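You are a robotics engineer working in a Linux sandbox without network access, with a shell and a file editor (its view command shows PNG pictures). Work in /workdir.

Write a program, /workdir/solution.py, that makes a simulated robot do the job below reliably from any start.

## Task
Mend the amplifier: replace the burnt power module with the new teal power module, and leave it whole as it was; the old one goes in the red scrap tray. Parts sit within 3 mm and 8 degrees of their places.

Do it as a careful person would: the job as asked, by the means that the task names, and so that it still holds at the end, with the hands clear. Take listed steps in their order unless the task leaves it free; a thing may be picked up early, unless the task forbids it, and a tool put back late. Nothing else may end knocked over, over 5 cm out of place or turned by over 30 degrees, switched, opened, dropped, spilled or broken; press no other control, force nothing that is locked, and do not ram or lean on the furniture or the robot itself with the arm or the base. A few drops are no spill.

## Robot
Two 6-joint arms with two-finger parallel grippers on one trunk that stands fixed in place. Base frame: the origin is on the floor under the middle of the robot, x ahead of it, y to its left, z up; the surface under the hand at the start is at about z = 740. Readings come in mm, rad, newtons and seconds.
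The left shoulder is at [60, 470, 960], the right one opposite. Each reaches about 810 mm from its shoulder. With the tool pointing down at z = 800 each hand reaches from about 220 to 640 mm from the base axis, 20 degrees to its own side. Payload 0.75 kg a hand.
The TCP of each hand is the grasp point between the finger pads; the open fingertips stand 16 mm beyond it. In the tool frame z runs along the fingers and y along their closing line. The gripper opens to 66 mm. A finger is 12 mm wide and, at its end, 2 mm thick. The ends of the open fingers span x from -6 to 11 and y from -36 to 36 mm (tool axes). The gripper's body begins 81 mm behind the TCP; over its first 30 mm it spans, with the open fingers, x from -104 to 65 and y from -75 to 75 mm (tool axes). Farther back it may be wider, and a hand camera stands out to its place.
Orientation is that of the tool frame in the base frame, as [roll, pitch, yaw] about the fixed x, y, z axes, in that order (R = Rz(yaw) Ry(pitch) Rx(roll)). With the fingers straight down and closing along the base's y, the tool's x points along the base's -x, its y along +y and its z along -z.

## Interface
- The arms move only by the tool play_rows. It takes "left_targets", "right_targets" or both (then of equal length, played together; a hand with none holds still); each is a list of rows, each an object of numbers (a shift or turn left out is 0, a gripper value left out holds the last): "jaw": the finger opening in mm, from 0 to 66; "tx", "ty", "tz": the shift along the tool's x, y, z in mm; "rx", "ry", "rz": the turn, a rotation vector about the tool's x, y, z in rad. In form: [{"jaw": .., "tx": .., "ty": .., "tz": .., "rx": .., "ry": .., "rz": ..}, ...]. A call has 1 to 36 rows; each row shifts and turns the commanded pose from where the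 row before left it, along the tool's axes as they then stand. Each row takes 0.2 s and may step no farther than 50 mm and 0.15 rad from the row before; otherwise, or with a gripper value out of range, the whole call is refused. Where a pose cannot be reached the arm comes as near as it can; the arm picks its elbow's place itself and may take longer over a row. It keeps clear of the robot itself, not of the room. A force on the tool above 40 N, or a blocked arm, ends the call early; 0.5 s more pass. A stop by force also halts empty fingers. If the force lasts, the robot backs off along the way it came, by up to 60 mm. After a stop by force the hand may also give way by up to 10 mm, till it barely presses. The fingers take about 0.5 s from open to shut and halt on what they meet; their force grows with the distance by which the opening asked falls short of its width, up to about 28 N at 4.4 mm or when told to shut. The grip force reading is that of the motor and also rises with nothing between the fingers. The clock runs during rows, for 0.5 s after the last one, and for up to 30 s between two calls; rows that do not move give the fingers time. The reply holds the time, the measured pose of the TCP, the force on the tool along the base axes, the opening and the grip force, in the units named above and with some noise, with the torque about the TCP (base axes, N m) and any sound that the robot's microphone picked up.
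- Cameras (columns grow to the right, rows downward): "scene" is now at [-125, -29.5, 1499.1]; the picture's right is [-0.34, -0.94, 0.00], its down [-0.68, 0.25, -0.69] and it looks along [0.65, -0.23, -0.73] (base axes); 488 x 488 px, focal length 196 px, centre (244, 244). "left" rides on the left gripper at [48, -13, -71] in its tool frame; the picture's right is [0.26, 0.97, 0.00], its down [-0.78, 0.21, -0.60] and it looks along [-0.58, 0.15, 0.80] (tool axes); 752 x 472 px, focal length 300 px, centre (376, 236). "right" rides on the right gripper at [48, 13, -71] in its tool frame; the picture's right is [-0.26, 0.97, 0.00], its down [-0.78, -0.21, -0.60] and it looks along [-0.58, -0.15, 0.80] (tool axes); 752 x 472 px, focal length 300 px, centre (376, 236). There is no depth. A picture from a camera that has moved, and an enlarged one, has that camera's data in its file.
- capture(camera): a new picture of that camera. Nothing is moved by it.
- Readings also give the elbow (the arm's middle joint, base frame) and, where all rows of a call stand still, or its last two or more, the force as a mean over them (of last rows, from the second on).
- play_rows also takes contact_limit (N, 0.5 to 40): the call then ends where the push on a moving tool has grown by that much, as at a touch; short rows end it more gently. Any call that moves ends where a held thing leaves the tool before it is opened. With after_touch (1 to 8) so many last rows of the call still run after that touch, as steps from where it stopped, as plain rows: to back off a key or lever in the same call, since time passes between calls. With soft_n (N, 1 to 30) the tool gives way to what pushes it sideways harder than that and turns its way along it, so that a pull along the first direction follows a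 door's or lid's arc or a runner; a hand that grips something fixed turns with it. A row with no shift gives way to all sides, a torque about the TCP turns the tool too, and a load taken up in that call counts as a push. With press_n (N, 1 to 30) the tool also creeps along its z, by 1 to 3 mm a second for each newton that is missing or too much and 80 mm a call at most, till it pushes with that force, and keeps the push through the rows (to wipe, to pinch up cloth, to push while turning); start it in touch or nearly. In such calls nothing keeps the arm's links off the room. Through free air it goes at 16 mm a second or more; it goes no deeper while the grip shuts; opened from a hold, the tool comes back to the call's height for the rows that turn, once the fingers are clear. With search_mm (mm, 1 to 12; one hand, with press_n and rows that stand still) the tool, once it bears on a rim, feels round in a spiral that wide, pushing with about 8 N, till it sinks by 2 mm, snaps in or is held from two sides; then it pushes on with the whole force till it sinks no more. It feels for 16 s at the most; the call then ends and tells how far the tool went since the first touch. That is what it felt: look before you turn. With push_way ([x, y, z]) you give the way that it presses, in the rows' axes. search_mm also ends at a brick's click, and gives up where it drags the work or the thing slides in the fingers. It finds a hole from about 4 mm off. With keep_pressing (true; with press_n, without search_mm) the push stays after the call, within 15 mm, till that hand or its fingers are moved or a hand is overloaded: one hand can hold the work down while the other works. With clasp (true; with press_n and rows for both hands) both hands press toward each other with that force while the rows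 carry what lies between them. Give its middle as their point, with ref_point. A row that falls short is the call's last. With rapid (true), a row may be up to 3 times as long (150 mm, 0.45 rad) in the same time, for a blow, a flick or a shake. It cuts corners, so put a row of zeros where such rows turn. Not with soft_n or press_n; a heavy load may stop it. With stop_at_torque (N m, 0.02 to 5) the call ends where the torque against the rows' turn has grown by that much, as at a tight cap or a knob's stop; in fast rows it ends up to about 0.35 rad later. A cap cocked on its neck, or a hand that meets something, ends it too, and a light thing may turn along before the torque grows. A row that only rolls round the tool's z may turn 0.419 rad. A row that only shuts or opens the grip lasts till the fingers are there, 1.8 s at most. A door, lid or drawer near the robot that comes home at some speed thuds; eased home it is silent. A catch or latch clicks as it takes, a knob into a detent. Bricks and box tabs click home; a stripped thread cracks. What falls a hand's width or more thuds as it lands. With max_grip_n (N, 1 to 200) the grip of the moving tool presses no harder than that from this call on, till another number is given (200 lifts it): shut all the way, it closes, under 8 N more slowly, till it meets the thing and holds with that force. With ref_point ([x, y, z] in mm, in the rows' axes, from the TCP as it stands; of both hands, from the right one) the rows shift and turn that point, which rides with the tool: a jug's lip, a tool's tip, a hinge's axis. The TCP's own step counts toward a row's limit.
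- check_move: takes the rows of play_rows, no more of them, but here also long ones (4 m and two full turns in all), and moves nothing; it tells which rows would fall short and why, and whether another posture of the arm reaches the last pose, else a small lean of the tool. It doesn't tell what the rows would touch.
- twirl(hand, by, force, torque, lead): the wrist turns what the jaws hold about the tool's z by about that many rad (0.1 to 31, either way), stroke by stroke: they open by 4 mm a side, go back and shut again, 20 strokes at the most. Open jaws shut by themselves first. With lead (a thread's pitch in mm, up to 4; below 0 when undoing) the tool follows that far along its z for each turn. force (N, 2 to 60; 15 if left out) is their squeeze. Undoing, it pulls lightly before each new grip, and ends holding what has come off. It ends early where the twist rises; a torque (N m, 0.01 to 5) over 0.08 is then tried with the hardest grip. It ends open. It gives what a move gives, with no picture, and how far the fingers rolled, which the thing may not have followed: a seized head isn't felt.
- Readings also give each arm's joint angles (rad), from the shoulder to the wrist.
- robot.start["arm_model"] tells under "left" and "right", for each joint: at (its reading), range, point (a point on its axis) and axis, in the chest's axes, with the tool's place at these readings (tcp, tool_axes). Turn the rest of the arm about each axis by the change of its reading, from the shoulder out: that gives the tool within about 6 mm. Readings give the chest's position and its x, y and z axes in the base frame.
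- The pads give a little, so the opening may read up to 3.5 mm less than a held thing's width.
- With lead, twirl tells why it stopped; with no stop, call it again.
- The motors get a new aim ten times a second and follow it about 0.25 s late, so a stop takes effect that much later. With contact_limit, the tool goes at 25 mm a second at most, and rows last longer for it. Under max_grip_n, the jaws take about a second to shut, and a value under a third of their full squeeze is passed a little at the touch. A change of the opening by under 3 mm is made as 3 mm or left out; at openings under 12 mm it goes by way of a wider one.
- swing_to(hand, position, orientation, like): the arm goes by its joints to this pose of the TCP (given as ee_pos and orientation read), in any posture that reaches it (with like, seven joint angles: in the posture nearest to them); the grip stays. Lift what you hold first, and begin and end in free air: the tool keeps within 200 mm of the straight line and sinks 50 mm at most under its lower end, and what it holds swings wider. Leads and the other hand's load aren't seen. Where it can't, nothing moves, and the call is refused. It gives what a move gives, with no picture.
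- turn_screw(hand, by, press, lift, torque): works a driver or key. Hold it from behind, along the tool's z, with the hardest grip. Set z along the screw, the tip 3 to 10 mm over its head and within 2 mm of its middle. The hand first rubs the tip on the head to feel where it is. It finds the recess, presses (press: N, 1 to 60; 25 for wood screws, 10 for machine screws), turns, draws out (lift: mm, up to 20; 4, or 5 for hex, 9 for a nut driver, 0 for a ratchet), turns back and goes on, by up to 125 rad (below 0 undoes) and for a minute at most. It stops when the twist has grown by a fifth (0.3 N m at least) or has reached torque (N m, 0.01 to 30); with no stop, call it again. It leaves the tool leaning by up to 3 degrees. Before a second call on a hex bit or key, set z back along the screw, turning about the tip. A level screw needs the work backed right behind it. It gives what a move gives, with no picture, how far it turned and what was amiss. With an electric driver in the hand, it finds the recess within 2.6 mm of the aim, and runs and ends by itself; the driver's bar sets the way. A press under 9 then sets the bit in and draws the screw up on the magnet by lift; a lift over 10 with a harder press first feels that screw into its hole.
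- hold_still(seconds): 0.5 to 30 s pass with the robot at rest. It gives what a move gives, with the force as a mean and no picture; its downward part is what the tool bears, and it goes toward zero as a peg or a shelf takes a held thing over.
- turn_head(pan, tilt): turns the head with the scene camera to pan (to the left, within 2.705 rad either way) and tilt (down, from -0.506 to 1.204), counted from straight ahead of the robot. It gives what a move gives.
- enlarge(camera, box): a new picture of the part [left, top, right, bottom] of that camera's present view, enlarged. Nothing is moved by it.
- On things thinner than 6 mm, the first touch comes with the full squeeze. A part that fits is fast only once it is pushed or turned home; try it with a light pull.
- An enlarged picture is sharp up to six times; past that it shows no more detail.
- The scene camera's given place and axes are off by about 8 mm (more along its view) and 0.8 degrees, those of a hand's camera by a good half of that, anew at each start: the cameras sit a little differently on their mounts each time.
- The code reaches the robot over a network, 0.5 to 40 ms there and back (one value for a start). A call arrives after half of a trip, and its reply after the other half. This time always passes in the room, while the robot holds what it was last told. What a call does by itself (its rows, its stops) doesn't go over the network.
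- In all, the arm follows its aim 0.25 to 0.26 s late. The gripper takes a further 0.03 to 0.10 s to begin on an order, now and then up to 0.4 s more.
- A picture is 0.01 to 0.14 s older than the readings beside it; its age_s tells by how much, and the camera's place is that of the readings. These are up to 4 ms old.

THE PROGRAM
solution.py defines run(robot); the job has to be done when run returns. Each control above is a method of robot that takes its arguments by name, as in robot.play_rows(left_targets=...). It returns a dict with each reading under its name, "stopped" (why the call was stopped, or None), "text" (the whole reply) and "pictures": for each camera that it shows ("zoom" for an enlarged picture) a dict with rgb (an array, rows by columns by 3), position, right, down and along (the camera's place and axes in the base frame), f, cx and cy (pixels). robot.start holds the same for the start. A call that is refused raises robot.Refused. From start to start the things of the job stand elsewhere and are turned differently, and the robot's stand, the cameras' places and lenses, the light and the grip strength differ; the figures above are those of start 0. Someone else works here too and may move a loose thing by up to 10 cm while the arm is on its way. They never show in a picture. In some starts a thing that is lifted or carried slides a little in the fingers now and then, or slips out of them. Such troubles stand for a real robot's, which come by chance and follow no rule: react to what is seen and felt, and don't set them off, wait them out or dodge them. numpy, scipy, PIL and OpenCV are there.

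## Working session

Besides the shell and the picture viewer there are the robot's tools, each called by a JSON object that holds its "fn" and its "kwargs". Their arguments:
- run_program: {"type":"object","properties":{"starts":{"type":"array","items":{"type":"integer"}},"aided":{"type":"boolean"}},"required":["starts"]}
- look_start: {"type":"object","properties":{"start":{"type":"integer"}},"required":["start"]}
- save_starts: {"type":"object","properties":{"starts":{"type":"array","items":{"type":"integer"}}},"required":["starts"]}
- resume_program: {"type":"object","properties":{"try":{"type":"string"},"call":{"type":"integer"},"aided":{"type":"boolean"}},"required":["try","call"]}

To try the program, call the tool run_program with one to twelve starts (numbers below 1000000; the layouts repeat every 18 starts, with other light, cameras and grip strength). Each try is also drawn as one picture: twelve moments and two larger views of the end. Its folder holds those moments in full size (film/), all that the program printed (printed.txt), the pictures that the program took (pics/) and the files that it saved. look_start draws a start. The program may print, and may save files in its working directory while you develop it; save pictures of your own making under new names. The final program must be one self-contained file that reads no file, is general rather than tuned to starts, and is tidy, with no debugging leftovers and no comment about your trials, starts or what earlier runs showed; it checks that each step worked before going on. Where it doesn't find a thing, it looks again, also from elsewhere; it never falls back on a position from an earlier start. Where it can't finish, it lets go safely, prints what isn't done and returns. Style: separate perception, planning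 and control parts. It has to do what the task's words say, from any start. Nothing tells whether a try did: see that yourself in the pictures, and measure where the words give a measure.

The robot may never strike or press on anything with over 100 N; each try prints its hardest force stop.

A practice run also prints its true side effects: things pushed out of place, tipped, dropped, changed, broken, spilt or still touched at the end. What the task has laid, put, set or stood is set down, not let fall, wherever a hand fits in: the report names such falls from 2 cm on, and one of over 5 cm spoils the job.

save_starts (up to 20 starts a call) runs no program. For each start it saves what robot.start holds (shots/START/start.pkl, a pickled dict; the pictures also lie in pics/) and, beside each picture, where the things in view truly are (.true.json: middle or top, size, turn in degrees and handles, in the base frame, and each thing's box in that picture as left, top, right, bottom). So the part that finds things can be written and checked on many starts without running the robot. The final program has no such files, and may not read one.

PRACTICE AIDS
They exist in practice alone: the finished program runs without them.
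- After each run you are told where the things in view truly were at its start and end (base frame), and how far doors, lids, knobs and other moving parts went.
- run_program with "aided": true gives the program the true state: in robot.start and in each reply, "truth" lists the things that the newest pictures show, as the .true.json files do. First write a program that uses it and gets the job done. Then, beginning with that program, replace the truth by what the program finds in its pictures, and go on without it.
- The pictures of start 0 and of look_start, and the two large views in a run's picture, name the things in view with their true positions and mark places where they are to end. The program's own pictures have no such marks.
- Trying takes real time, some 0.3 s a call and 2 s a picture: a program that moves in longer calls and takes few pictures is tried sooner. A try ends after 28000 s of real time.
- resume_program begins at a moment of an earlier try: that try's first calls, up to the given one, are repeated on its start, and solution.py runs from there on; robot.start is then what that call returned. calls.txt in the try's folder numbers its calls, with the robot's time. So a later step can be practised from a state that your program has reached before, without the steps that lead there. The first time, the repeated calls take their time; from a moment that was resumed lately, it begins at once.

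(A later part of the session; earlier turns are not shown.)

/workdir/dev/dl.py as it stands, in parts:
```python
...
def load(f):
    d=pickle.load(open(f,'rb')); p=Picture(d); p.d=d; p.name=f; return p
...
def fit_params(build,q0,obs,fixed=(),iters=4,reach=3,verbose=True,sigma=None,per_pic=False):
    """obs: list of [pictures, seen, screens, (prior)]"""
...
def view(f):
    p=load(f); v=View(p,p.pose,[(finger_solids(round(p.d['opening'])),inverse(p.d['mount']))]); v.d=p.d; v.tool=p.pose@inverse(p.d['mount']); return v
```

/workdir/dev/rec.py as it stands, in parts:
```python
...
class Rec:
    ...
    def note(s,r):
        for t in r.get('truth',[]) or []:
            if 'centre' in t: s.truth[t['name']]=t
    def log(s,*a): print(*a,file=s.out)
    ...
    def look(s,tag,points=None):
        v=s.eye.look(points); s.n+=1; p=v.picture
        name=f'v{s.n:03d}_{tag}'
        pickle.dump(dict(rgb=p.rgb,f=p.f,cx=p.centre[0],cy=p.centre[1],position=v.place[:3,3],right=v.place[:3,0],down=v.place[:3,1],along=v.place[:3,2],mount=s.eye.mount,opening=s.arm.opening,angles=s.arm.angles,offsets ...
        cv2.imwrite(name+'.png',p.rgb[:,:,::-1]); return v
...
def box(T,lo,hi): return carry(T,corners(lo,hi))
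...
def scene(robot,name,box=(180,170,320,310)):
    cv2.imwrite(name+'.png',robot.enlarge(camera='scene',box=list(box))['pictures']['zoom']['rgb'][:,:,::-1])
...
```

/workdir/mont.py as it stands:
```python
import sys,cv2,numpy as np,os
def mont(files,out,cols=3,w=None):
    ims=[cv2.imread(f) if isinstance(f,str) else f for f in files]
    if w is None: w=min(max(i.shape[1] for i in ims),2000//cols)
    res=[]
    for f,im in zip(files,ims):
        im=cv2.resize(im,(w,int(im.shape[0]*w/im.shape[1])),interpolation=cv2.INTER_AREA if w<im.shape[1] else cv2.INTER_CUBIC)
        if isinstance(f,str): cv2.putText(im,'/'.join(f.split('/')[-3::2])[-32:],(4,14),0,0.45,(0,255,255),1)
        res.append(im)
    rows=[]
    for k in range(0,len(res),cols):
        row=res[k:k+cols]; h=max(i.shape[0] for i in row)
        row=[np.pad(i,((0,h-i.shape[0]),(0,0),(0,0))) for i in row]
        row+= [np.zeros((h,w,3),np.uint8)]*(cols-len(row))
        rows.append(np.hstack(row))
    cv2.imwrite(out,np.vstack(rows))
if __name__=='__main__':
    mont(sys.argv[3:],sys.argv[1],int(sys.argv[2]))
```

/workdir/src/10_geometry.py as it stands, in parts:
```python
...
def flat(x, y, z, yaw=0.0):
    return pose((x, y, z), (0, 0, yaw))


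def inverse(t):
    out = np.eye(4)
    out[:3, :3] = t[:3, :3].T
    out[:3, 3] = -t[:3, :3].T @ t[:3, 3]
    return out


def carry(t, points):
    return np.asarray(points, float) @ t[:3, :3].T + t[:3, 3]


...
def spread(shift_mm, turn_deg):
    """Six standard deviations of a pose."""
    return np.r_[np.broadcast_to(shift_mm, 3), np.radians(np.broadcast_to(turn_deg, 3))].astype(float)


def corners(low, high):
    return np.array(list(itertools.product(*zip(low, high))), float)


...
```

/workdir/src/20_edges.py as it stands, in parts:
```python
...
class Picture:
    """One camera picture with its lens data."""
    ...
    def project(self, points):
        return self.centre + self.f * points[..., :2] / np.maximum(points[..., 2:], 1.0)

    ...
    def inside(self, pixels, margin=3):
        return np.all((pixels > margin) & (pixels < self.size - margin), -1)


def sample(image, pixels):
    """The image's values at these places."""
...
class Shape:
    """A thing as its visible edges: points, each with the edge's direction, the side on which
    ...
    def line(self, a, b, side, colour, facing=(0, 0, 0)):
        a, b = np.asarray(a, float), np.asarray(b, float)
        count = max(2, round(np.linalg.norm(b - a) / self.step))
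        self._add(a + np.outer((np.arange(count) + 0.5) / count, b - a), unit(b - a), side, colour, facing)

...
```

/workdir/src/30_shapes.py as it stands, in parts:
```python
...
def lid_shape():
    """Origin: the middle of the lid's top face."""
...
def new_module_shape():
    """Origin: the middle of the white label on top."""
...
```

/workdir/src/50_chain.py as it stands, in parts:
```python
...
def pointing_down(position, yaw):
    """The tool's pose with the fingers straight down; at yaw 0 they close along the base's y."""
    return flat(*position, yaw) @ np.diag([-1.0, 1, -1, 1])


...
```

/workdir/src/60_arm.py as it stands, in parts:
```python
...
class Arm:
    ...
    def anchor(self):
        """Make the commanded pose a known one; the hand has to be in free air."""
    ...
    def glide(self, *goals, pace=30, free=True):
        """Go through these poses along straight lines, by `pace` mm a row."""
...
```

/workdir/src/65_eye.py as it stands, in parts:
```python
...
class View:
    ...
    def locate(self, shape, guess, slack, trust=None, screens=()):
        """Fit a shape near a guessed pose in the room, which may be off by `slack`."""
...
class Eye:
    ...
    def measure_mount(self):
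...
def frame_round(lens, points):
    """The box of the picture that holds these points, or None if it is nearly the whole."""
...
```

View /workdir/tmp/m.png

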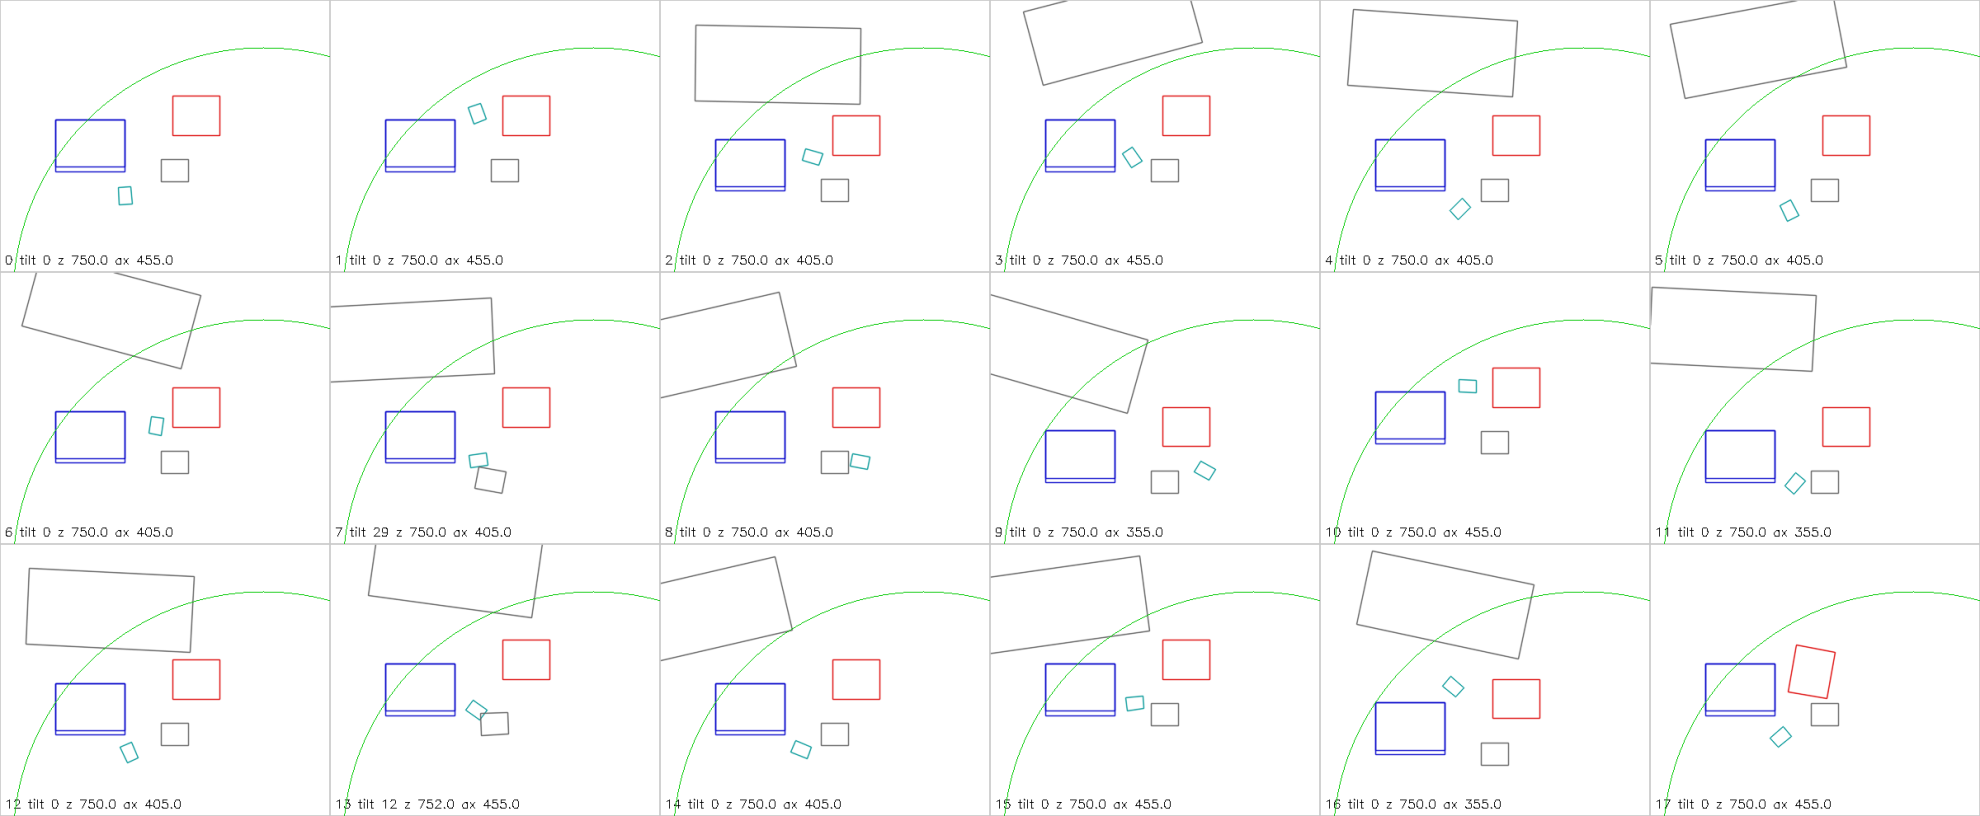

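```bash
cd /workdir && cat > dev/e11.py <<'E'
import sys; sys.path.insert(0,'/workdir/dev')
from rec import *
def run(robot):
    x=Rec(robot); a=x.arm
    L=Arm(robot,'left'); L.glide(pointing_down([280,300,1000],0))
    a.anchor(); a.glide(pointing_down([300,-480,920],0))
    lens=Picture(robot.start['pictures']['scene'])
    r=robot.enlarge(camera='scene',box=frame_round(lens,carry(inverse(lens.pose),corners((180,-640,740),(680,180,740))))); x.note(r)
    pickle.dump(dict(r['pictures']['zoom']),open('scene.pkl','wb')); pickle.dump(x.truth,open('truth.pkl','wb'))
    x.log('mount',x.eye.measure_mount(),x.eye.mount[:3,3])
    m=x.truth['teal power module']['centre']; l=x.truth['amplifier lid']['centre']; t=x.truth['red scrap tray']['centre']
    a.glide(pointing_down([t[0]-10,t[1]-30,900],np.pi/2)); x.look('tray')
    a.glide(pointing_down([m[0]-10,m[1]-30,890],np.pi/2)); x.look('module'); x.look('module',box(flat(*m),(-60,-60,0),(60,60,0)))
    a.glide(pointing_down([l[0]-40,l[1]-130,920],np.radians(70))); x.look('lid')
    a.glide(pointing_down([330,-280,1040],0)); x.look('survey')
E
cp dev/e11.py solution.py
```

```text
(no output)
```

{"fn": "run_program", "kwargs": {"starts": [19,20,21,24,25,26,27,28,31,33,34,35], "aided": true}}

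```text
start 19: the program ran to its end; ended at 18 s after 17 calls; force stops 0; side effects: none; picture: runs/020_start19/film.png
truly, at the start (base frame, mm): teal power module middle [531.0, -175.0, 750.0], turned 20.0 degrees; amplifier lid middle [455.0, -30.0, 810.0], turned -90.0 degrees; red scrap tray top [525.0, -300.0, 744.0], turned -90.0 degrees; amplifier middle [449.0, -30.0, 770.0], turned -90.0 degrees; module carrier middle [385.0, -245.0, 746.0], turned -90.0 degrees; red scrap tray middle [525.0, -300.0, 753.0], turned -90.0 degrees; leaflet middle [742.0, -54.0, 873.0], turned -93.0 degrees
truly, at the end (base frame, mm): teal power module middle [531.0, -175.0, 750.0], turned 20.0 degrees; amplifier lid middle [455.0, -30.0, 810.0], turned -90.0 degrees; red scrap tray top [525.0, -300.0, 744.0], turned -90.0 degrees; module carrier middle [385.0, -245.0, 746.0], turned -90.0 degrees; red scrap tray middle [525.0, -300.0, 753.0], turned -90.0 degrees; amplifier middle [449.0, -30.0, 770.0], turned -90.0 degrees

start 20: the program ran to its end; ended at 17 s after 17 calls; force stops 0; side effects: none; picture: runs/020_start20/film.png
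truly, at the start (base frame, mm): teal power module middle [420.0, -188.0, 750.0], turned -107.0 degrees; amplifier lid middle [405.0, -30.0, 810.0], turned -90.0 degrees; red scrap tray top [475.0, -300.0, 744.0], turned -90.0 degrees; amplifier middle [399.0, -30.0, 770.0], turned -90.0 degrees; module carrier middle [335.0, -245.0, 746.0], turned -90.0 degrees; red scrap tray middle [475.0, -300.0, 753.0], turned -90.0 degrees; leaflet middle [655.0, -100.0, 873.0], turned -91.0 degrees
truly, at the end (base frame, mm): teal power module middle [420.0, -188.0, 750.0], turned -107.0 degrees; amplifier lid middle [405.0, -30.0, 810.0], turned -90.0 degrees; red scrap tray top [475.0, -300.0, 744.0], turned -90.0 degrees; module carrier middle [335.0, -245.0, 746.0], turned -90.0 degrees; red scrap tray middle [475.0, -300.0, 753.0], turned -90.0 degrees; amplifier middle [399.0, -30.0, 770.0], turned -90.0 degrees; leaflet middle [655.0, -100.0, 873.0], turned -91.0 degrees

start 21: the program ran to its end; ended at 17 s after 17 calls; force stops 0; side effects: none; picture: runs/020_start21/film.png
truly, at the start (base frame, mm): teal power module middle [419.0, -162.0, 750.0], turned -146.0 degrees; amplifier lid middle [455.0, -30.0, 810.0], turned -90.0 degrees; red scrap tray top [525.0, -300.0, 744.0], turned -90.0 degrees; module carrier middle [385.0, -245.0, 746.0], turned -90.0 degrees; red scrap tray middle [525.0, -300.0, 753.0], turned -90.0 degrees; amplifier middle [449.0, -30.0, 770.0], turned -90.0 degrees; leaflet middle [750.0, -113.0, 873.0], turned -75.0 degrees
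truly, at the end (base frame, mm): teal power module middle [419.0, -162.0, 750.0], turned -146.0 degrees; amplifier lid middle [455.0, -30.0, 810.0], turned -90.0 degrees; red scrap tray top [525.0, -300.0, 744.0], turned -90.0 degrees; module carrier middle [385.0, -245.0, 746.0], turned -90.0 degrees; red scrap tray middle [525.0, -300.0, 753.0], turned -90.0 degrees; amplifier middle [449.0, -30.0, 770.0], turned -90.0 degrees

start 24: the program ran to its end; ended at 18 s after 17 calls; force stops 0; side effects: none; picture: runs/020_start24/film.png
truly, at the start (base frame, mm): teal power module middle [428.0, -198.0, 750.0], turned -10.0 degrees; amplifier lid middle [405.0, -30.0, 810.0], turned -90.0 degrees; red scrap tray top [475.0, -300.0, 744.0], turned -90.0 degrees; amplifier middle [399.0, -30.0, 770.0], turned -90.0 degrees; module carrier middle [335.0, -245.0, 746.0], turned -90.0 degrees; red scrap tray middle [475.0, -300.0, 753.0], turned -90.0 degrees; leaflet middle [721.0, -83.0, 873.0], turned -105.0 degrees
truly, at the end (base frame, mm): teal power module middle [428.0, -198.0, 750.0], turned -10.0 degrees; amplifier lid middle [405.0, -30.0, 810.0], turned -90.0 degrees; red scrap tray top [475.0, -300.0, 744.0], turned -90.0 degrees; module carrier middle [335.0, -245.0, 746.0], turned -90.0 degrees; red scrap tray middle [475.0, -300.0, 753.0], turned -90.0 degrees; amplifier middle [399.0, -30.0, 770.0], turned -90.0 degrees

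start 25: the program ran to its end; ended at 20 s after 17 calls; force stops 0; side effects: none; picture: runs/020_start25/film.png
truly, at the start (base frame, mm): teal power module middle [340.0, -178.0, 750.0], turned 98.0 degrees; amplifier lid middle [405.0, -30.0, 810.0], turned -90.0 degrees; red scrap tray top [475.0, -300.0, 744.0], turned -90.0 degrees; amplifier middle [399.0, -30.0, 770.0], turned -90.0 degrees; leaflet middle [646.0, -5.0, 873.0], turned -87.0 degrees; module carrier middle [290.0, -208.0, 746.0], turned -101.0 degrees; red scrap tray middle [475.0, -300.0, 753.0], turned -90.0 degrees
truly, at the end (base frame, mm): teal power module middle [340.0, -178.0, 750.0], turned 98.0 degrees; amplifier lid middle [405.0, -30.0, 810.0], turned -90.0 degrees; red scrap tray top [475.0, -300.0, 744.0], turned -90.0 degrees; module carrier middle [290.0, -208.0, 746.0], turned -101.0 degrees; red scrap tray middle [475.0, -300.0, 753.0], turned -90.0 degrees; amplifier middle [399.0, -30.0, 770.0], turned -90.0 degrees

start 26: the program ran to its end; ended at 19 s after 17 calls; force stops 0; side effects: none; picture: runs/020_start26/film.png
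truly, at the start (base frame, mm): teal power module middle [338.0, -309.0, 750.0], turned 79.0 degrees; amplifier lid middle [405.0, -30.0, 810.0], turned -90.0 degrees; red scrap tray top [475.0, -300.0, 744.0], turned -90.0 degrees; amplifier middle [399.0, -30.0, 770.0], turned -90.0 degrees; leaflet middle [627.0, 79.0, 873.0], turned -77.0 degrees; module carrier middle [335.0, -245.0, 746.0], turned -90.0 degrees; red scrap tray middle [475.0, -300.0, 753.0], turned -90.0 degrees
truly, at the end (base frame, mm): teal power module middle [338.0, -309.0, 750.0], turned 79.0 degrees; amplifier lid middle [405.0, -30.0, 810.0], turned -90.0 degrees; red scrap tray top [475.0, -300.0, 744.0], turned -90.0 degrees; module carrier middle [335.0, -245.0, 746.0], turned -90.0 degrees; red scrap tray middle [475.0, -300.0, 753.0], turned -90.0 degrees; amplifier middle [399.0, -30.0, 770.0], turned -90.0 degrees; leaflet middle [627.0, 79.0, 873.0], turned -77.0 degrees

start 27: the program ran to its end; ended at 19 s after 17 calls; force stops 0; side effects: none; picture: runs/020_start27/film.png
truly, at the start (base frame, mm): teal power module middle [314.0, -347.0, 750.0], turned 61.0 degrees; amplifier lid middle [355.0, -30.0, 810.0], turned -90.0 degrees; red scrap tray top [425.0, -300.0, 744.0], turned -90.0 degrees; amplifier middle [349.0, -30.0, 770.0], turned -90.0 degrees; leaflet middle [611.0, 26.0, 873.0], turned -106.0 degrees; module carrier middle [285.0, -245.0, 746.0], turned -90.0 degrees; red scrap tray middle [425.0, -300.0, 753.0], turned -90.0 degrees
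truly, at the end (base frame, mm): teal power module middle [314.0, -347.0, 750.0], turned 61.0 degrees; amplifier lid middle [355.0, -30.0, 810.0], turned -90.0 degrees; red scrap tray top [425.0, -300.0, 744.0], turned -90.0 degrees; module carrier middle [285.0, -245.0, 746.0], turned -90.0 degrees; red scrap tray middle [425.0, -300.0, 753.0], turned -90.0 degrees; amplifier middle [349.0, -30.0, 770.0], turned -90.0 degrees

start 28: the program ran to its end; ended at 19 s after 17 calls; force stops 0; side effects: none; picture: runs/020_start28/film.png
truly, at the start (base frame, mm): teal power module middle [529.0, -176.0, 750.0], turned -93.0 degrees; amplifier lid middle [455.0, -30.0, 810.0], turned -90.0 degrees; red scrap tray top [525.0, -300.0, 744.0], turned -90.0 degrees; amplifier middle [449.0, -30.0, 770.0], turned -90.0 degrees; module carrier middle [385.0, -245.0, 746.0], turned -90.0 degrees; red scrap tray middle [525.0, -300.0, 753.0], turned -90.0 degrees
truly, at the end (base frame, mm): teal power module middle [529.0, -176.0, 750.0], turned -93.0 degrees; amplifier lid middle [455.0, -30.0, 810.0], turned -90.0 degrees; red scrap tray top [525.0, -300.0, 744.0], turned -90.0 degrees; module carrier middle [385.0, -245.0, 746.0], turned -90.0 degrees; red scrap tray middle [525.0, -300.0, 753.0], turned -90.0 degrees; amplifier middle [449.0, -30.0, 770.0], turned -90.0 degrees

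start 31: the program ran to its end; ended at 18 s after 17 calls; force stops 0; side effects: none; picture: runs/020_start31/film.png
truly, at the start (base frame, mm): teal power module middle [397.0, -172.0, 752.0], turned 54.0 degrees; amplifier lid middle [455.0, -30.0, 810.0], turned -90.0 degrees; red scrap tray top [525.0, -300.0, 744.0], turned -90.0 degrees; red scrap tray middle [525.0, -300.0, 753.0], turned -90.0 degrees; module carrier middle [362.0, -219.0, 746.0], turned -88.0 degrees; amplifier middle [449.0, -30.0, 770.0], turned -90.0 degrees; leaflet middle [756.0, -119.0, 873.0], turned -98.0 degrees
truly, at the end (base frame, mm): teal power module middle [397.0, -172.0, 752.0], turned 54.0 degrees; amplifier lid middle [455.0, -30.0, 810.0], turned -90.0 degrees; red scrap tray top [525.0, -300.0, 744.0], turned -90.0 degrees; module carrier middle [362.0, -219.0, 746.0], turned -88.0 degrees; red scrap tray middle [525.0, -300.0, 753.0], turned -90.0 degrees; amplifier middle [449.0, -30.0, 770.0], turned -90.0 degrees

start 33: the program ran to its end; ended at 18 s after 17 calls; force stops 0; side effects: none; picture: runs/020_start33/film.png
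truly, at the start (base frame, mm): teal power module middle [414.0, -169.0, 750.0], turned 97.0 degrees; amplifier lid middle [455.0, -30.0, 810.0], turned -90.0 degrees; red scrap tray top [525.0, -300.0, 744.0], turned -90.0 degrees; module carrier middle [385.0, -245.0, 746.0], turned -90.0 degrees; amplifier middle [449.0, -30.0, 770.0], turned -90.0 degrees; red scrap tray middle [525.0, -300.0, 753.0], turned -90.0 degrees; leaflet middle [664.0, 15.0, 873.0], turned -82.0 degrees
truly, at the end (base frame, mm): teal power module middle [414.0, -169.0, 750.0], turned 97.0 degrees; amplifier lid middle [455.0, -30.0, 810.0], turned -90.0 degrees; red scrap tray top [525.0, -300.0, 744.0], turned -90.0 degrees; module carrier middle [385.0, -245.0, 746.0], turned -90.0 degrees; red scrap tray middle [525.0, -300.0, 753.0], turned -90.0 degrees; amplifier middle [449.0, -30.0, 770.0], turned -90.0 degrees

start 34: the program ran to its end; ended at 18 s after 17 calls; force stops 0; side effects: none; picture: runs/020_start34/film.png
truly, at the start (base frame, mm): teal power module middle [456.0, -140.0, 750.0], turned -131.0 degrees; amplifier lid middle [355.0, -30.0, 810.0], turned -90.0 degrees; red scrap tray top [425.0, -300.0, 744.0], turned -90.0 degrees; red scrap tray middle [425.0, -300.0, 753.0], turned -90.0 degrees; amplifier middle [349.0, -30.0, 770.0], turned -90.0 degrees; module carrier middle [285.0, -245.0, 746.0], turned -90.0 degrees; leaflet middle [665.0, -119.0, 873.0], turned -102.0 degrees
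truly, at the end (base frame, mm): teal power module middle [456.0, -140.0, 750.0], turned -131.0 degrees; amplifier lid middle [355.0, -30.0, 810.0], turned -90.0 degrees; red scrap tray top [425.0, -300.0, 744.0], turned -90.0 degrees; module carrier middle [285.0, -245.0, 746.0], turned -90.0 degrees; red scrap tray middle [425.0, -300.0, 753.0], turned -90.0 degrees; amplifier middle [349.0, -30.0, 770.0], turned -90.0 degrees; leaflet middle [665.0, -119.0, 873.0], turned -102.0 degrees

start 35: the program ran to its end; ended at 19 s after 17 calls; force stops 0; side effects: none; picture: runs/020_start35/film.png
truly, at the start (base frame, mm): teal power module middle [328.0, -133.0, 750.0], turned 131.0 degrees; amplifier lid middle [455.0, -30.0, 810.0], turned -90.0 degrees; red scrap tray top [494.0, -211.0, 744.0], turned 170.0 degrees; module carrier middle [385.0, -245.0, 746.0], turned -90.0 degrees; red scrap tray middle [494.0, -211.0, 753.0], turned 170.0 degrees; amplifier middle [449.0, -30.0, 770.0], turned -90.0 degrees; leaflet middle [737.0, 65.0, 873.0], turned -71.0 degrees
truly, at the end (base frame, mm): teal power module middle [328.0, -133.0, 750.0], turned 131.0 degrees; amplifier lid middle [455.0, -30.0, 810.0], turned -90.0 degrees; red scrap tray top [494.0, -211.0, 744.0], turned 170.0 degrees; module carrier middle [385.0, -245.0, 746.0], turned -90.0 degrees; red scrap tray middle [494.0, -211.0, 753.0], turned 170.0 degrees; amplifier middle [449.0, -30.0, 770.0], turned -90.0 degrees
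```

```bash
cd /workdir; ls -d runs/* | tail -12; cat runs/02*/log.txt runs/03*/log.txt
```

```text
runs/020_start19
runs/020_start20
runs/020_start21
runs/020_start24
runs/020_start25
runs/020_start26
runs/020_start27
runs/020_start28
runs/020_start31
runs/020_start33
runs/020_start34
runs/020_start35
mount True [ 38.89   7.15 -59.79]
mount True [ 51.81  18.92 -74.28]
mount True [ 48.32   9.41 -70.33]
mount True [ 42.11  11.91 -66.86]
mount True [ 47.52   9.12 -64.38]
mount True [ 54.19  12.13 -70.19]
mount True [ 48.99  14.62 -75.1 ]
mount True [ 49.25  12.44 -71.28]
mount True [ 46.82  14.63 -76.68]
mount True [ 49.55  12.91 -70.94]
mount True [ 50.4   14.15 -68.83]
mount True [ 47.01  14.48 -69.69]cat: 'runs/03*/log.txt': No such file or directory
```

```bash
cd /workdir && cat > dev/t13.py <<'E'
from rec import *
def plan(p,place,z,lo,hi,res):
    xs=np.arange(lo[0],hi[0],res); ys=np.arange(lo[1],hi[1],res); X,Y=np.meshgrid(xs,ys,indexing='ij')
    px=p.project(carry(inverse(place),np.stack([X,Y,0*X+z],-1)))
    return sample(p.plain,px)*p.inside(px,0)[...,None]
ims=[]
for d in sorted(glob.glob('runs/020_*')):
    p=load(d+'/scene.pkl'); ims.append(plan(p,p.pose,740,(150,-680),(750,220),2)[::-1,::-1,::-1].astype('u1').copy())
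print(p.rgb.shape,p.f)
mont(ims,'tmp/m.png',4,450)
E
PYTHONPATH=$PYTHONPATH:dev python3 dev/t13.py
```

```text
(488, 488, 3) 459.1
```

View /workdir/tmp/m.png

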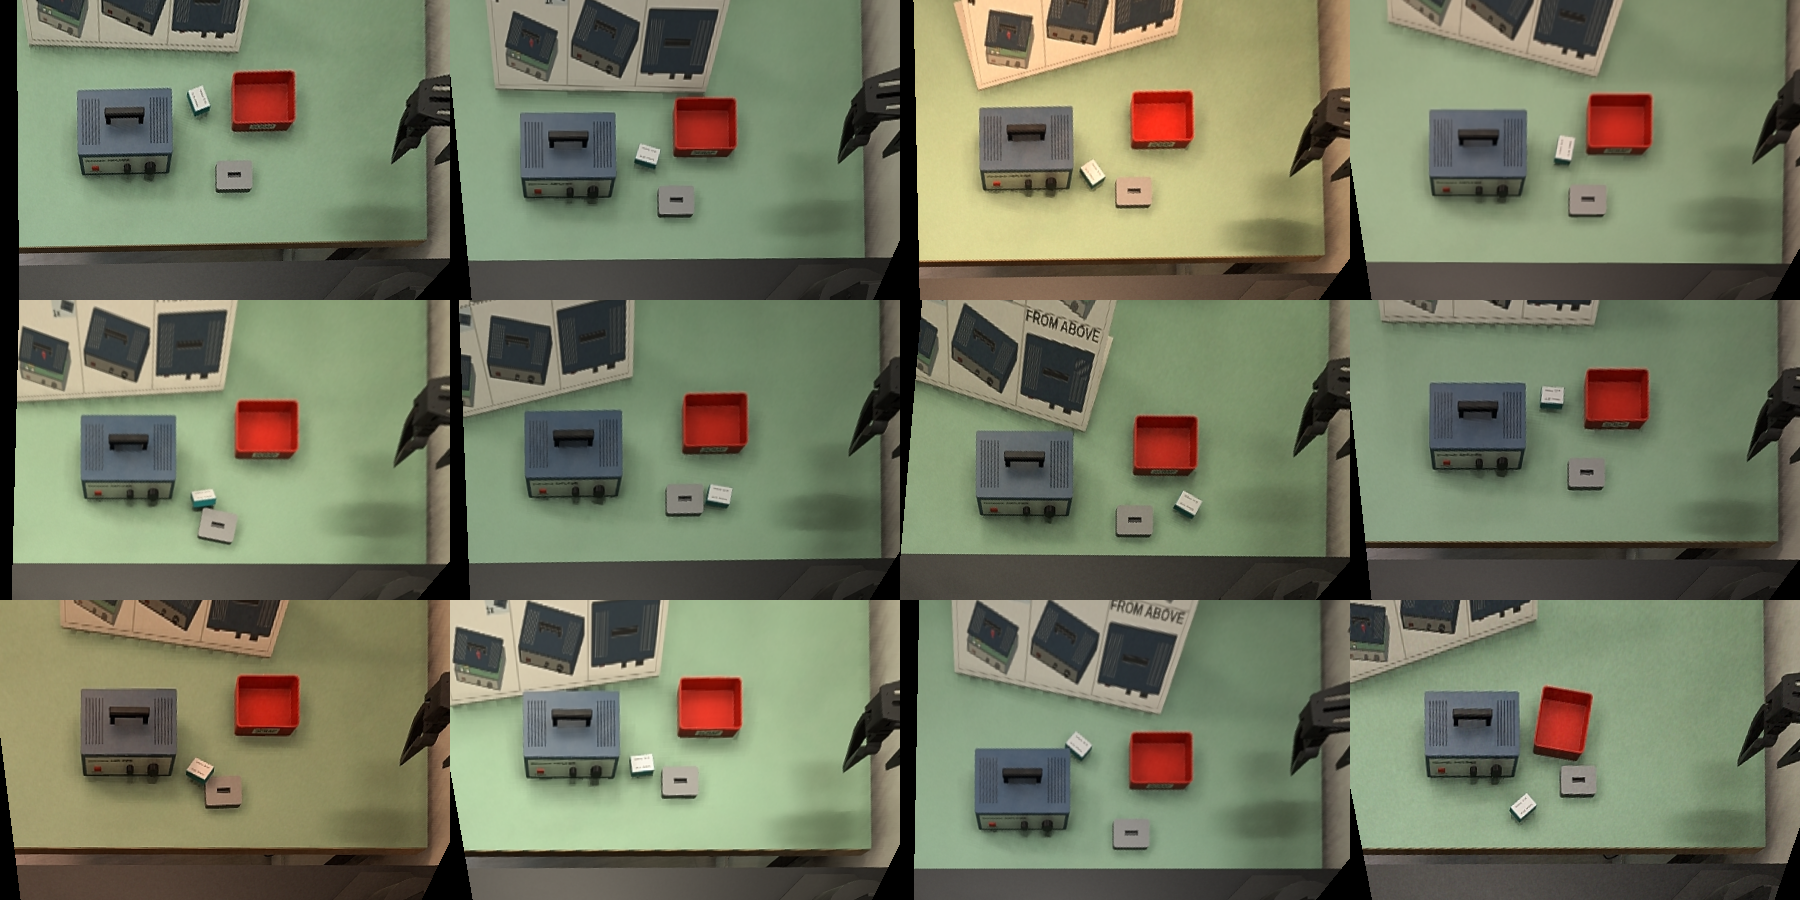

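```bash
cd /workdir && python3 mont.py tmp/m.png 5 runs/020_start{21,25,31}/v00[1-5]*.png; cat > dev/t14.py <<'E'
from rec import *
for d in sorted(glob.glob('runs/020_*')):
    p=load(d+'/scene.pkl'); th=pickle.load(open(d+'/truth.pkl','rb'))
    L=np.log(p.plain+8); mat=np.median(L[150:350,100:400].reshape(-1,3),0); L=cv2.GaussianBlur(L-mat,(0,0),1)
    pix=lambda P:p.project(carry(inverse(p.pose),P))
    ys,xs=np.nonzero(L[...,0]-L[...,1]>0.9); t=np.array(th['red scrap tray']['centre']); off=np.array([np.median(xs),np.median(ys)])-pix(t)
    out=[d[-2:],np.exp(mat).round()]
    for k,pts in(('amplifier lid',[(0,30,-8),(10,-30,-8),(-10,30,-8)]),('teal power module',[(0,0,10)]),('module carrier',[(0,14,6),(0,-14,6)]),('red scrap tray',[(0,0,0)])):
        T=flat(*th[k]['centre'],np.radians(th[k]['yaw'])); c=sample(L,pix(carry(T,pts))+off).mean(0); out.append(np.array([c[0]-c[1],c[2]-c[1],c[1]]))
    print(*out)
E
PYTHONPATH=$PYTHONPATH:dev python3 dev/t14.py
```

```text
19 [105. 118. 104.] [ 0.01  0.21 -0.1 ] [0.13 0.07 0.61] [0.13 0.07 0.24] [ 1.42 -0.14 -0.83]
20 [121. 140. 114.] [ 0.04  0.3  -0.32] [0.16 0.15 0.29] [0.16 0.16 0.01] [ 1.44 -0.05 -1.07]
21 [186. 176. 125.] [-0.03  0.33 -0.41] [0.02 0.16 0.29] [ 0.13  0.14 -0.09] [ 1.48 -0.14 -1.14]
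24 [139. 149. 118.] [ 0.02  0.31 -0.34] [0.14 0.16 0.36] [ 0.15  0.16 -0.02] [ 1.45 -0.06 -1.08]
25 [145. 159. 125.] [-0.03  0.32 -0.36] [0.13 0.14 0.4 ] [0.13 0.15 0.11] [ 1.45 -0.09 -1.04]
26 [117. 135. 107.] [-0.01  0.35 -0.43] [0.16 0.17 0.29] [ 0.15  0.17 -0.03] [ 1.51 -0.09 -1.14]
27 [102. 105.  88.] [-0.03  0.19  0.03] [0.06 0.06 0.54] [0.07 0.07 0.29] [ 1.31 -0.13 -0.74]
28 [107. 117.  99.] [-0.01  0.28 -0.25] [0.13 0.12 0.4 ] [0.13 0.12 0.14] [ 1.46 -0.12 -1.03]
31 [137. 131.  93.] [ 0.04  0.31 -0.34] [0.16 0.16 0.33] [ 0.16  0.15 -0.07] [ 1.41 -0.08 -1.06]
33 [162. 181. 145.] [ 0.03  0.27 -0.31] [0.13 0.16 0.29] [ 0.14  0.15 -0.04] [ 1.4  -0.08 -1.05]
34 [121. 137. 116.] [-0.01  0.3  -0.32] [0.15 0.12 0.35] [0.14 0.13 0.09] [ 1.5  -0.11 -1.08]
35 [135. 152. 124.] [ 0.04  0.29 -0.32] [0.15 0.16 0.39] [ 0.15  0.16 -0.  ] [ 1.37 -0.02 -0.95]
```

View /workdir/tmp/m.png

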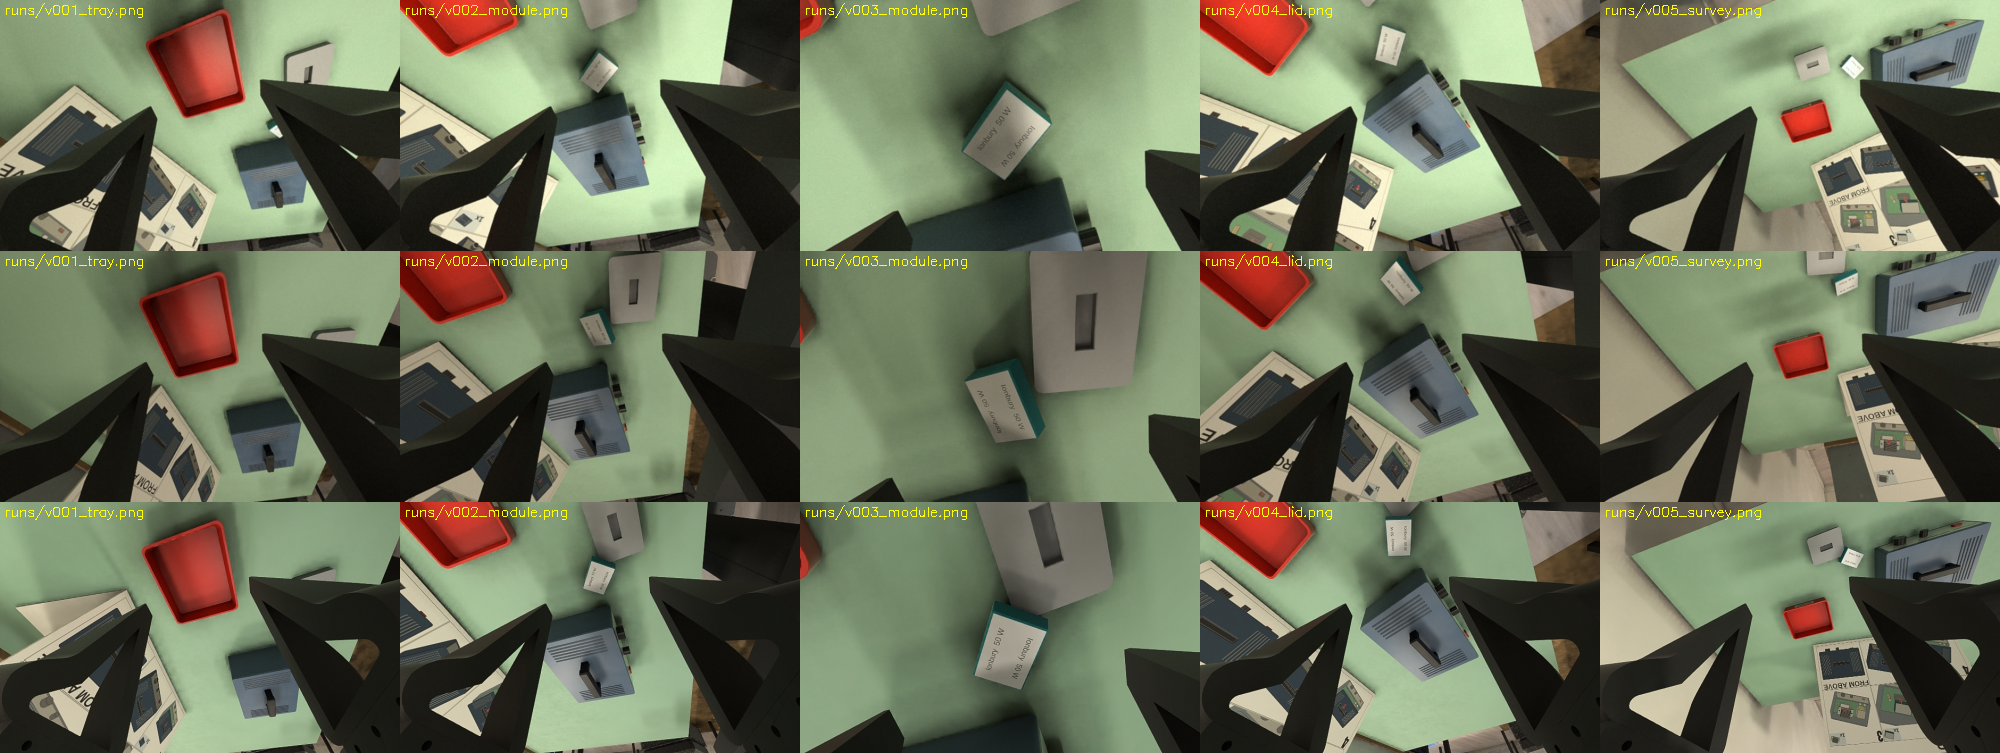

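```bash
cd /workdir && cat > dev/t15.py <<'E'
from rec import *
def tints(rgb):
    L=np.log(rgb+8.0); return L[...,[0,2]]-L[...,1:2]
def mat_tint(rgb):
    t=tints(rgb)[rgb[...,1]>0.6*np.percentile(rgb[...,1],80)]
    h,ex,ey=np.histogram2d(*t.T,bins=60,range=[(-.7,.5),(-.9,.3)]); h=cv2.GaussianBlur(h,(0,0),1); i,j=np.unravel_index(h.argmax(),h.shape); m=np.array([ex[i],ey[j]])+.01
    return np.median(t[np.abs(t-m).max(1)<.06],0)
def boxs(hx,hy,h,c,bx=0,colour=RED):
    s=Shape(3)
    for e in (-1,1):
        s.line((e*hx,-hy+c,0),(e*hx,hy-c,0),e*EX,colour,-e*EX); s.line((-hx+c,e*hy,0),(hx-c,e*hy,0),e*EY,colour,-e*EY)
        s.line((e*(hx-bx),-hy+c,-h),(e*(hx-bx),hy-c,-h),e*EX-EZ,colour,e*EX); s.line((-hx+c,e*(hy-bx),-h),(hx-c,e*(hy-bx),-h),e*EY-EZ,colour,e*EY)
    return s
if __name__=='__main__':
  obs=[];ims=[]
  for d in sorted(glob.glob('runs/020_*')):
    th=pickle.load(open(d+'/truth.pkl','rb')); out=[d[-2:]]
    p=load(d+'/scene.pkl'); out.append(mat_tint(p.plain))
    out+=[mat_tint(view(f).picture.plain) for f in sorted(glob.glob(d+'/v*.pkl'))]
    v=view(d+'/v001_tray.pkl'); t=th['red scrap tray']; g=flat(*t['centre'][:2],766,np.radians(t['yaw']+90))
    f=v.locate(boxs(50,60,26,12),g,spread(12,2),spread(30,3)); obs.append([[v.picture],f.seen,v.screens]); out.append(round(f.share,2))
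    m=out[2]; T=tints(cv2.GaussianBlur(v.picture.plain,(0,0),2))-m
    out.append(sample(T.astype('f4'),v.picture.project(carry(f.seen,[(0,0,-22)])))[0])
    v=view(d+'/v004_lid.pkl'); t=th['amplifier lid']; f=v.locate(lid_shape(),flat(*t['centre'][:2],803),spread(12,2),spread(30,3))
    T=tints(cv2.GaussianBlur(v.picture.plain,(0,0),2))-m
    out+=[round(f.share,2),*sample(T.astype('f4'),v.picture.project(carry(f.seen,[(30,0,0),(-30,-30,0)])))]
    v=view(d+'/v003_module.pkl'); t=th['teal power module']; f=v.locate(new_module_shape(),flat(*t['centre'][:2],760,np.radians(t['yaw']+90)),spread(12,4),spread(30,10))
    T=tints(cv2.GaussianBlur(v.picture.plain,(0,0),2))-m
    out+=[round(f.share,2),*sample(T.astype('f4'),v.picture.project(carry(f.seen,[(0,0,0)])))]
    print(*out)
  fit_params(boxs,dict(hx=50.1,hy=60.1,h=26,c=12.2,bx=0),obs,fixed=('c','hy'),sigma=spread(20,2))
E
PYTHONPATH=$PYTHONPATH:dev python3 dev/t15.py
```

```text
19 [-0.16 -0.21] [-0.12 -0.24] [-0.12 -0.24] [-0.12 -0.25] [-0.12 -0.23] [-0.12 -0.25] 0.93 [1.14 0.06] 0.99 [0.11 0.24] [0.05 0.3 ] 0.98 [0.18 0.15]
20 [-0.16 -0.21] [-0.15 -0.23] [-0.14 -0.22] [-0.15 -0.23] [-0.14 -0.22] [-0.15 -0.24] 1.0 [1.24 0.04] 0.99 [0.09 0.26] [0.07 0.29] 1.0 [0.19 0.13]
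21 [ 0.02 -0.35] [-0.14 -0.25] [-0.14 -0.25] [-0.14 -0.26] [-0.14 -0.25] [-0.14 -0.25] 1.0 [1.04 0.05] 0.99 [0.07 0.26] [0.04 0.29] 0.99 [0.17 0.12]
24 [-0.09 -0.23] [-0.11 -0.21] [-0.11 -0.21] [-0.11 -0.22] [-0.11 -0.21] [-0.11 -0.23] 1.0 [1.07 0.08] 0.99 [0.11 0.23] [0.06 0.29] 1.0 [0.17 0.14]
25 [-0.13 -0.25] [-0.13 -0.26] [-0.13 -0.25] [-0.13 -0.26] [-0.13 -0.25] [-0.13 -0.27] 1.0 [1.13 0.06] 1.0 [0.12 0.23] [0.06 0.29] 0.91 [0.18 0.12]
26 [-0.16 -0.23] [-0.14 -0.24] [-0.14 -0.24] [-0.14 -0.24] [-0.14 -0.24] [-0.15 -0.25] 1.0 [1.12 0.08] 0.99 [0.12 0.24] [0.07 0.3 ] 1.0 [0.19 0.14]
27 [-0.14 -0.27] [-0.13 -0.25] [-0.13 -0.25] [-0.13 -0.25] [-0.13 -0.25] [-0.13 -0.26] 0.95 [1.15 0.07] 0.99 [0.11 0.26] [0.06 0.31] 1.0 [0.18 0.15]
28 [-0.14 -0.2 ] [-0.14 -0.2 ] [-0.14 -0.19] [-0.14 -0.2 ] [-0.14 -0.19] [-0.15 -0.2 ] 0.92 [1.07 0.09] 0.99 [0.12 0.24] [0.06 0.3 ] 1.0 [0.18 0.15]
31 [ 0.03 -0.34] [-0.16 -0.23] [-0.15 -0.22] [-0.16 -0.24] [-0.15 -0.22] [-0.16 -0.24] 0.94 [1.14 0.07] 1.0 [0.13 0.22] [0.07 0.28] 1.0 [0.19 0.14]
33 [-0.13 -0.23] [-0.15 -0.25] [-0.15 -0.25] [-0.15 -0.26] [-0.15 -0.25] [-0.15 -0.25] 1.0 [1.16 0.04] 0.99 [0.06 0.27] [0.04 0.3 ] 1.0 [0.17 0.11]
34 [-0.16 -0.19] [-0.16 -0.2 ] [-0.15 -0.2 ] [-0.16 -0.22] [-0.15 -0.2 ] [-0.16 -0.22] 1.0 [1.15 0.07] 0.99 [0.11 0.25] [0.07 0.29] 0.99 [0.19 0.13]
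35 [-0.14 -0.21] [-0.16 -0.2 ] [-0.16 -0.2 ] [-0.16 -0.21] [-0.16 -0.2 ] [-0.16 -0.2 ] 0.99 [1.19 0.06] 1.0 [0.1  0.25] [0.05 0.3 ] 1.0 [0.18 0.14]
hx=50.34(0.10) h=25.02(0.98) bx=-0.03(0.28)
shares [0.93 1.   1.   1.   1.   1.   1.   0.92 0.93 1.   1.   1.  ]
```

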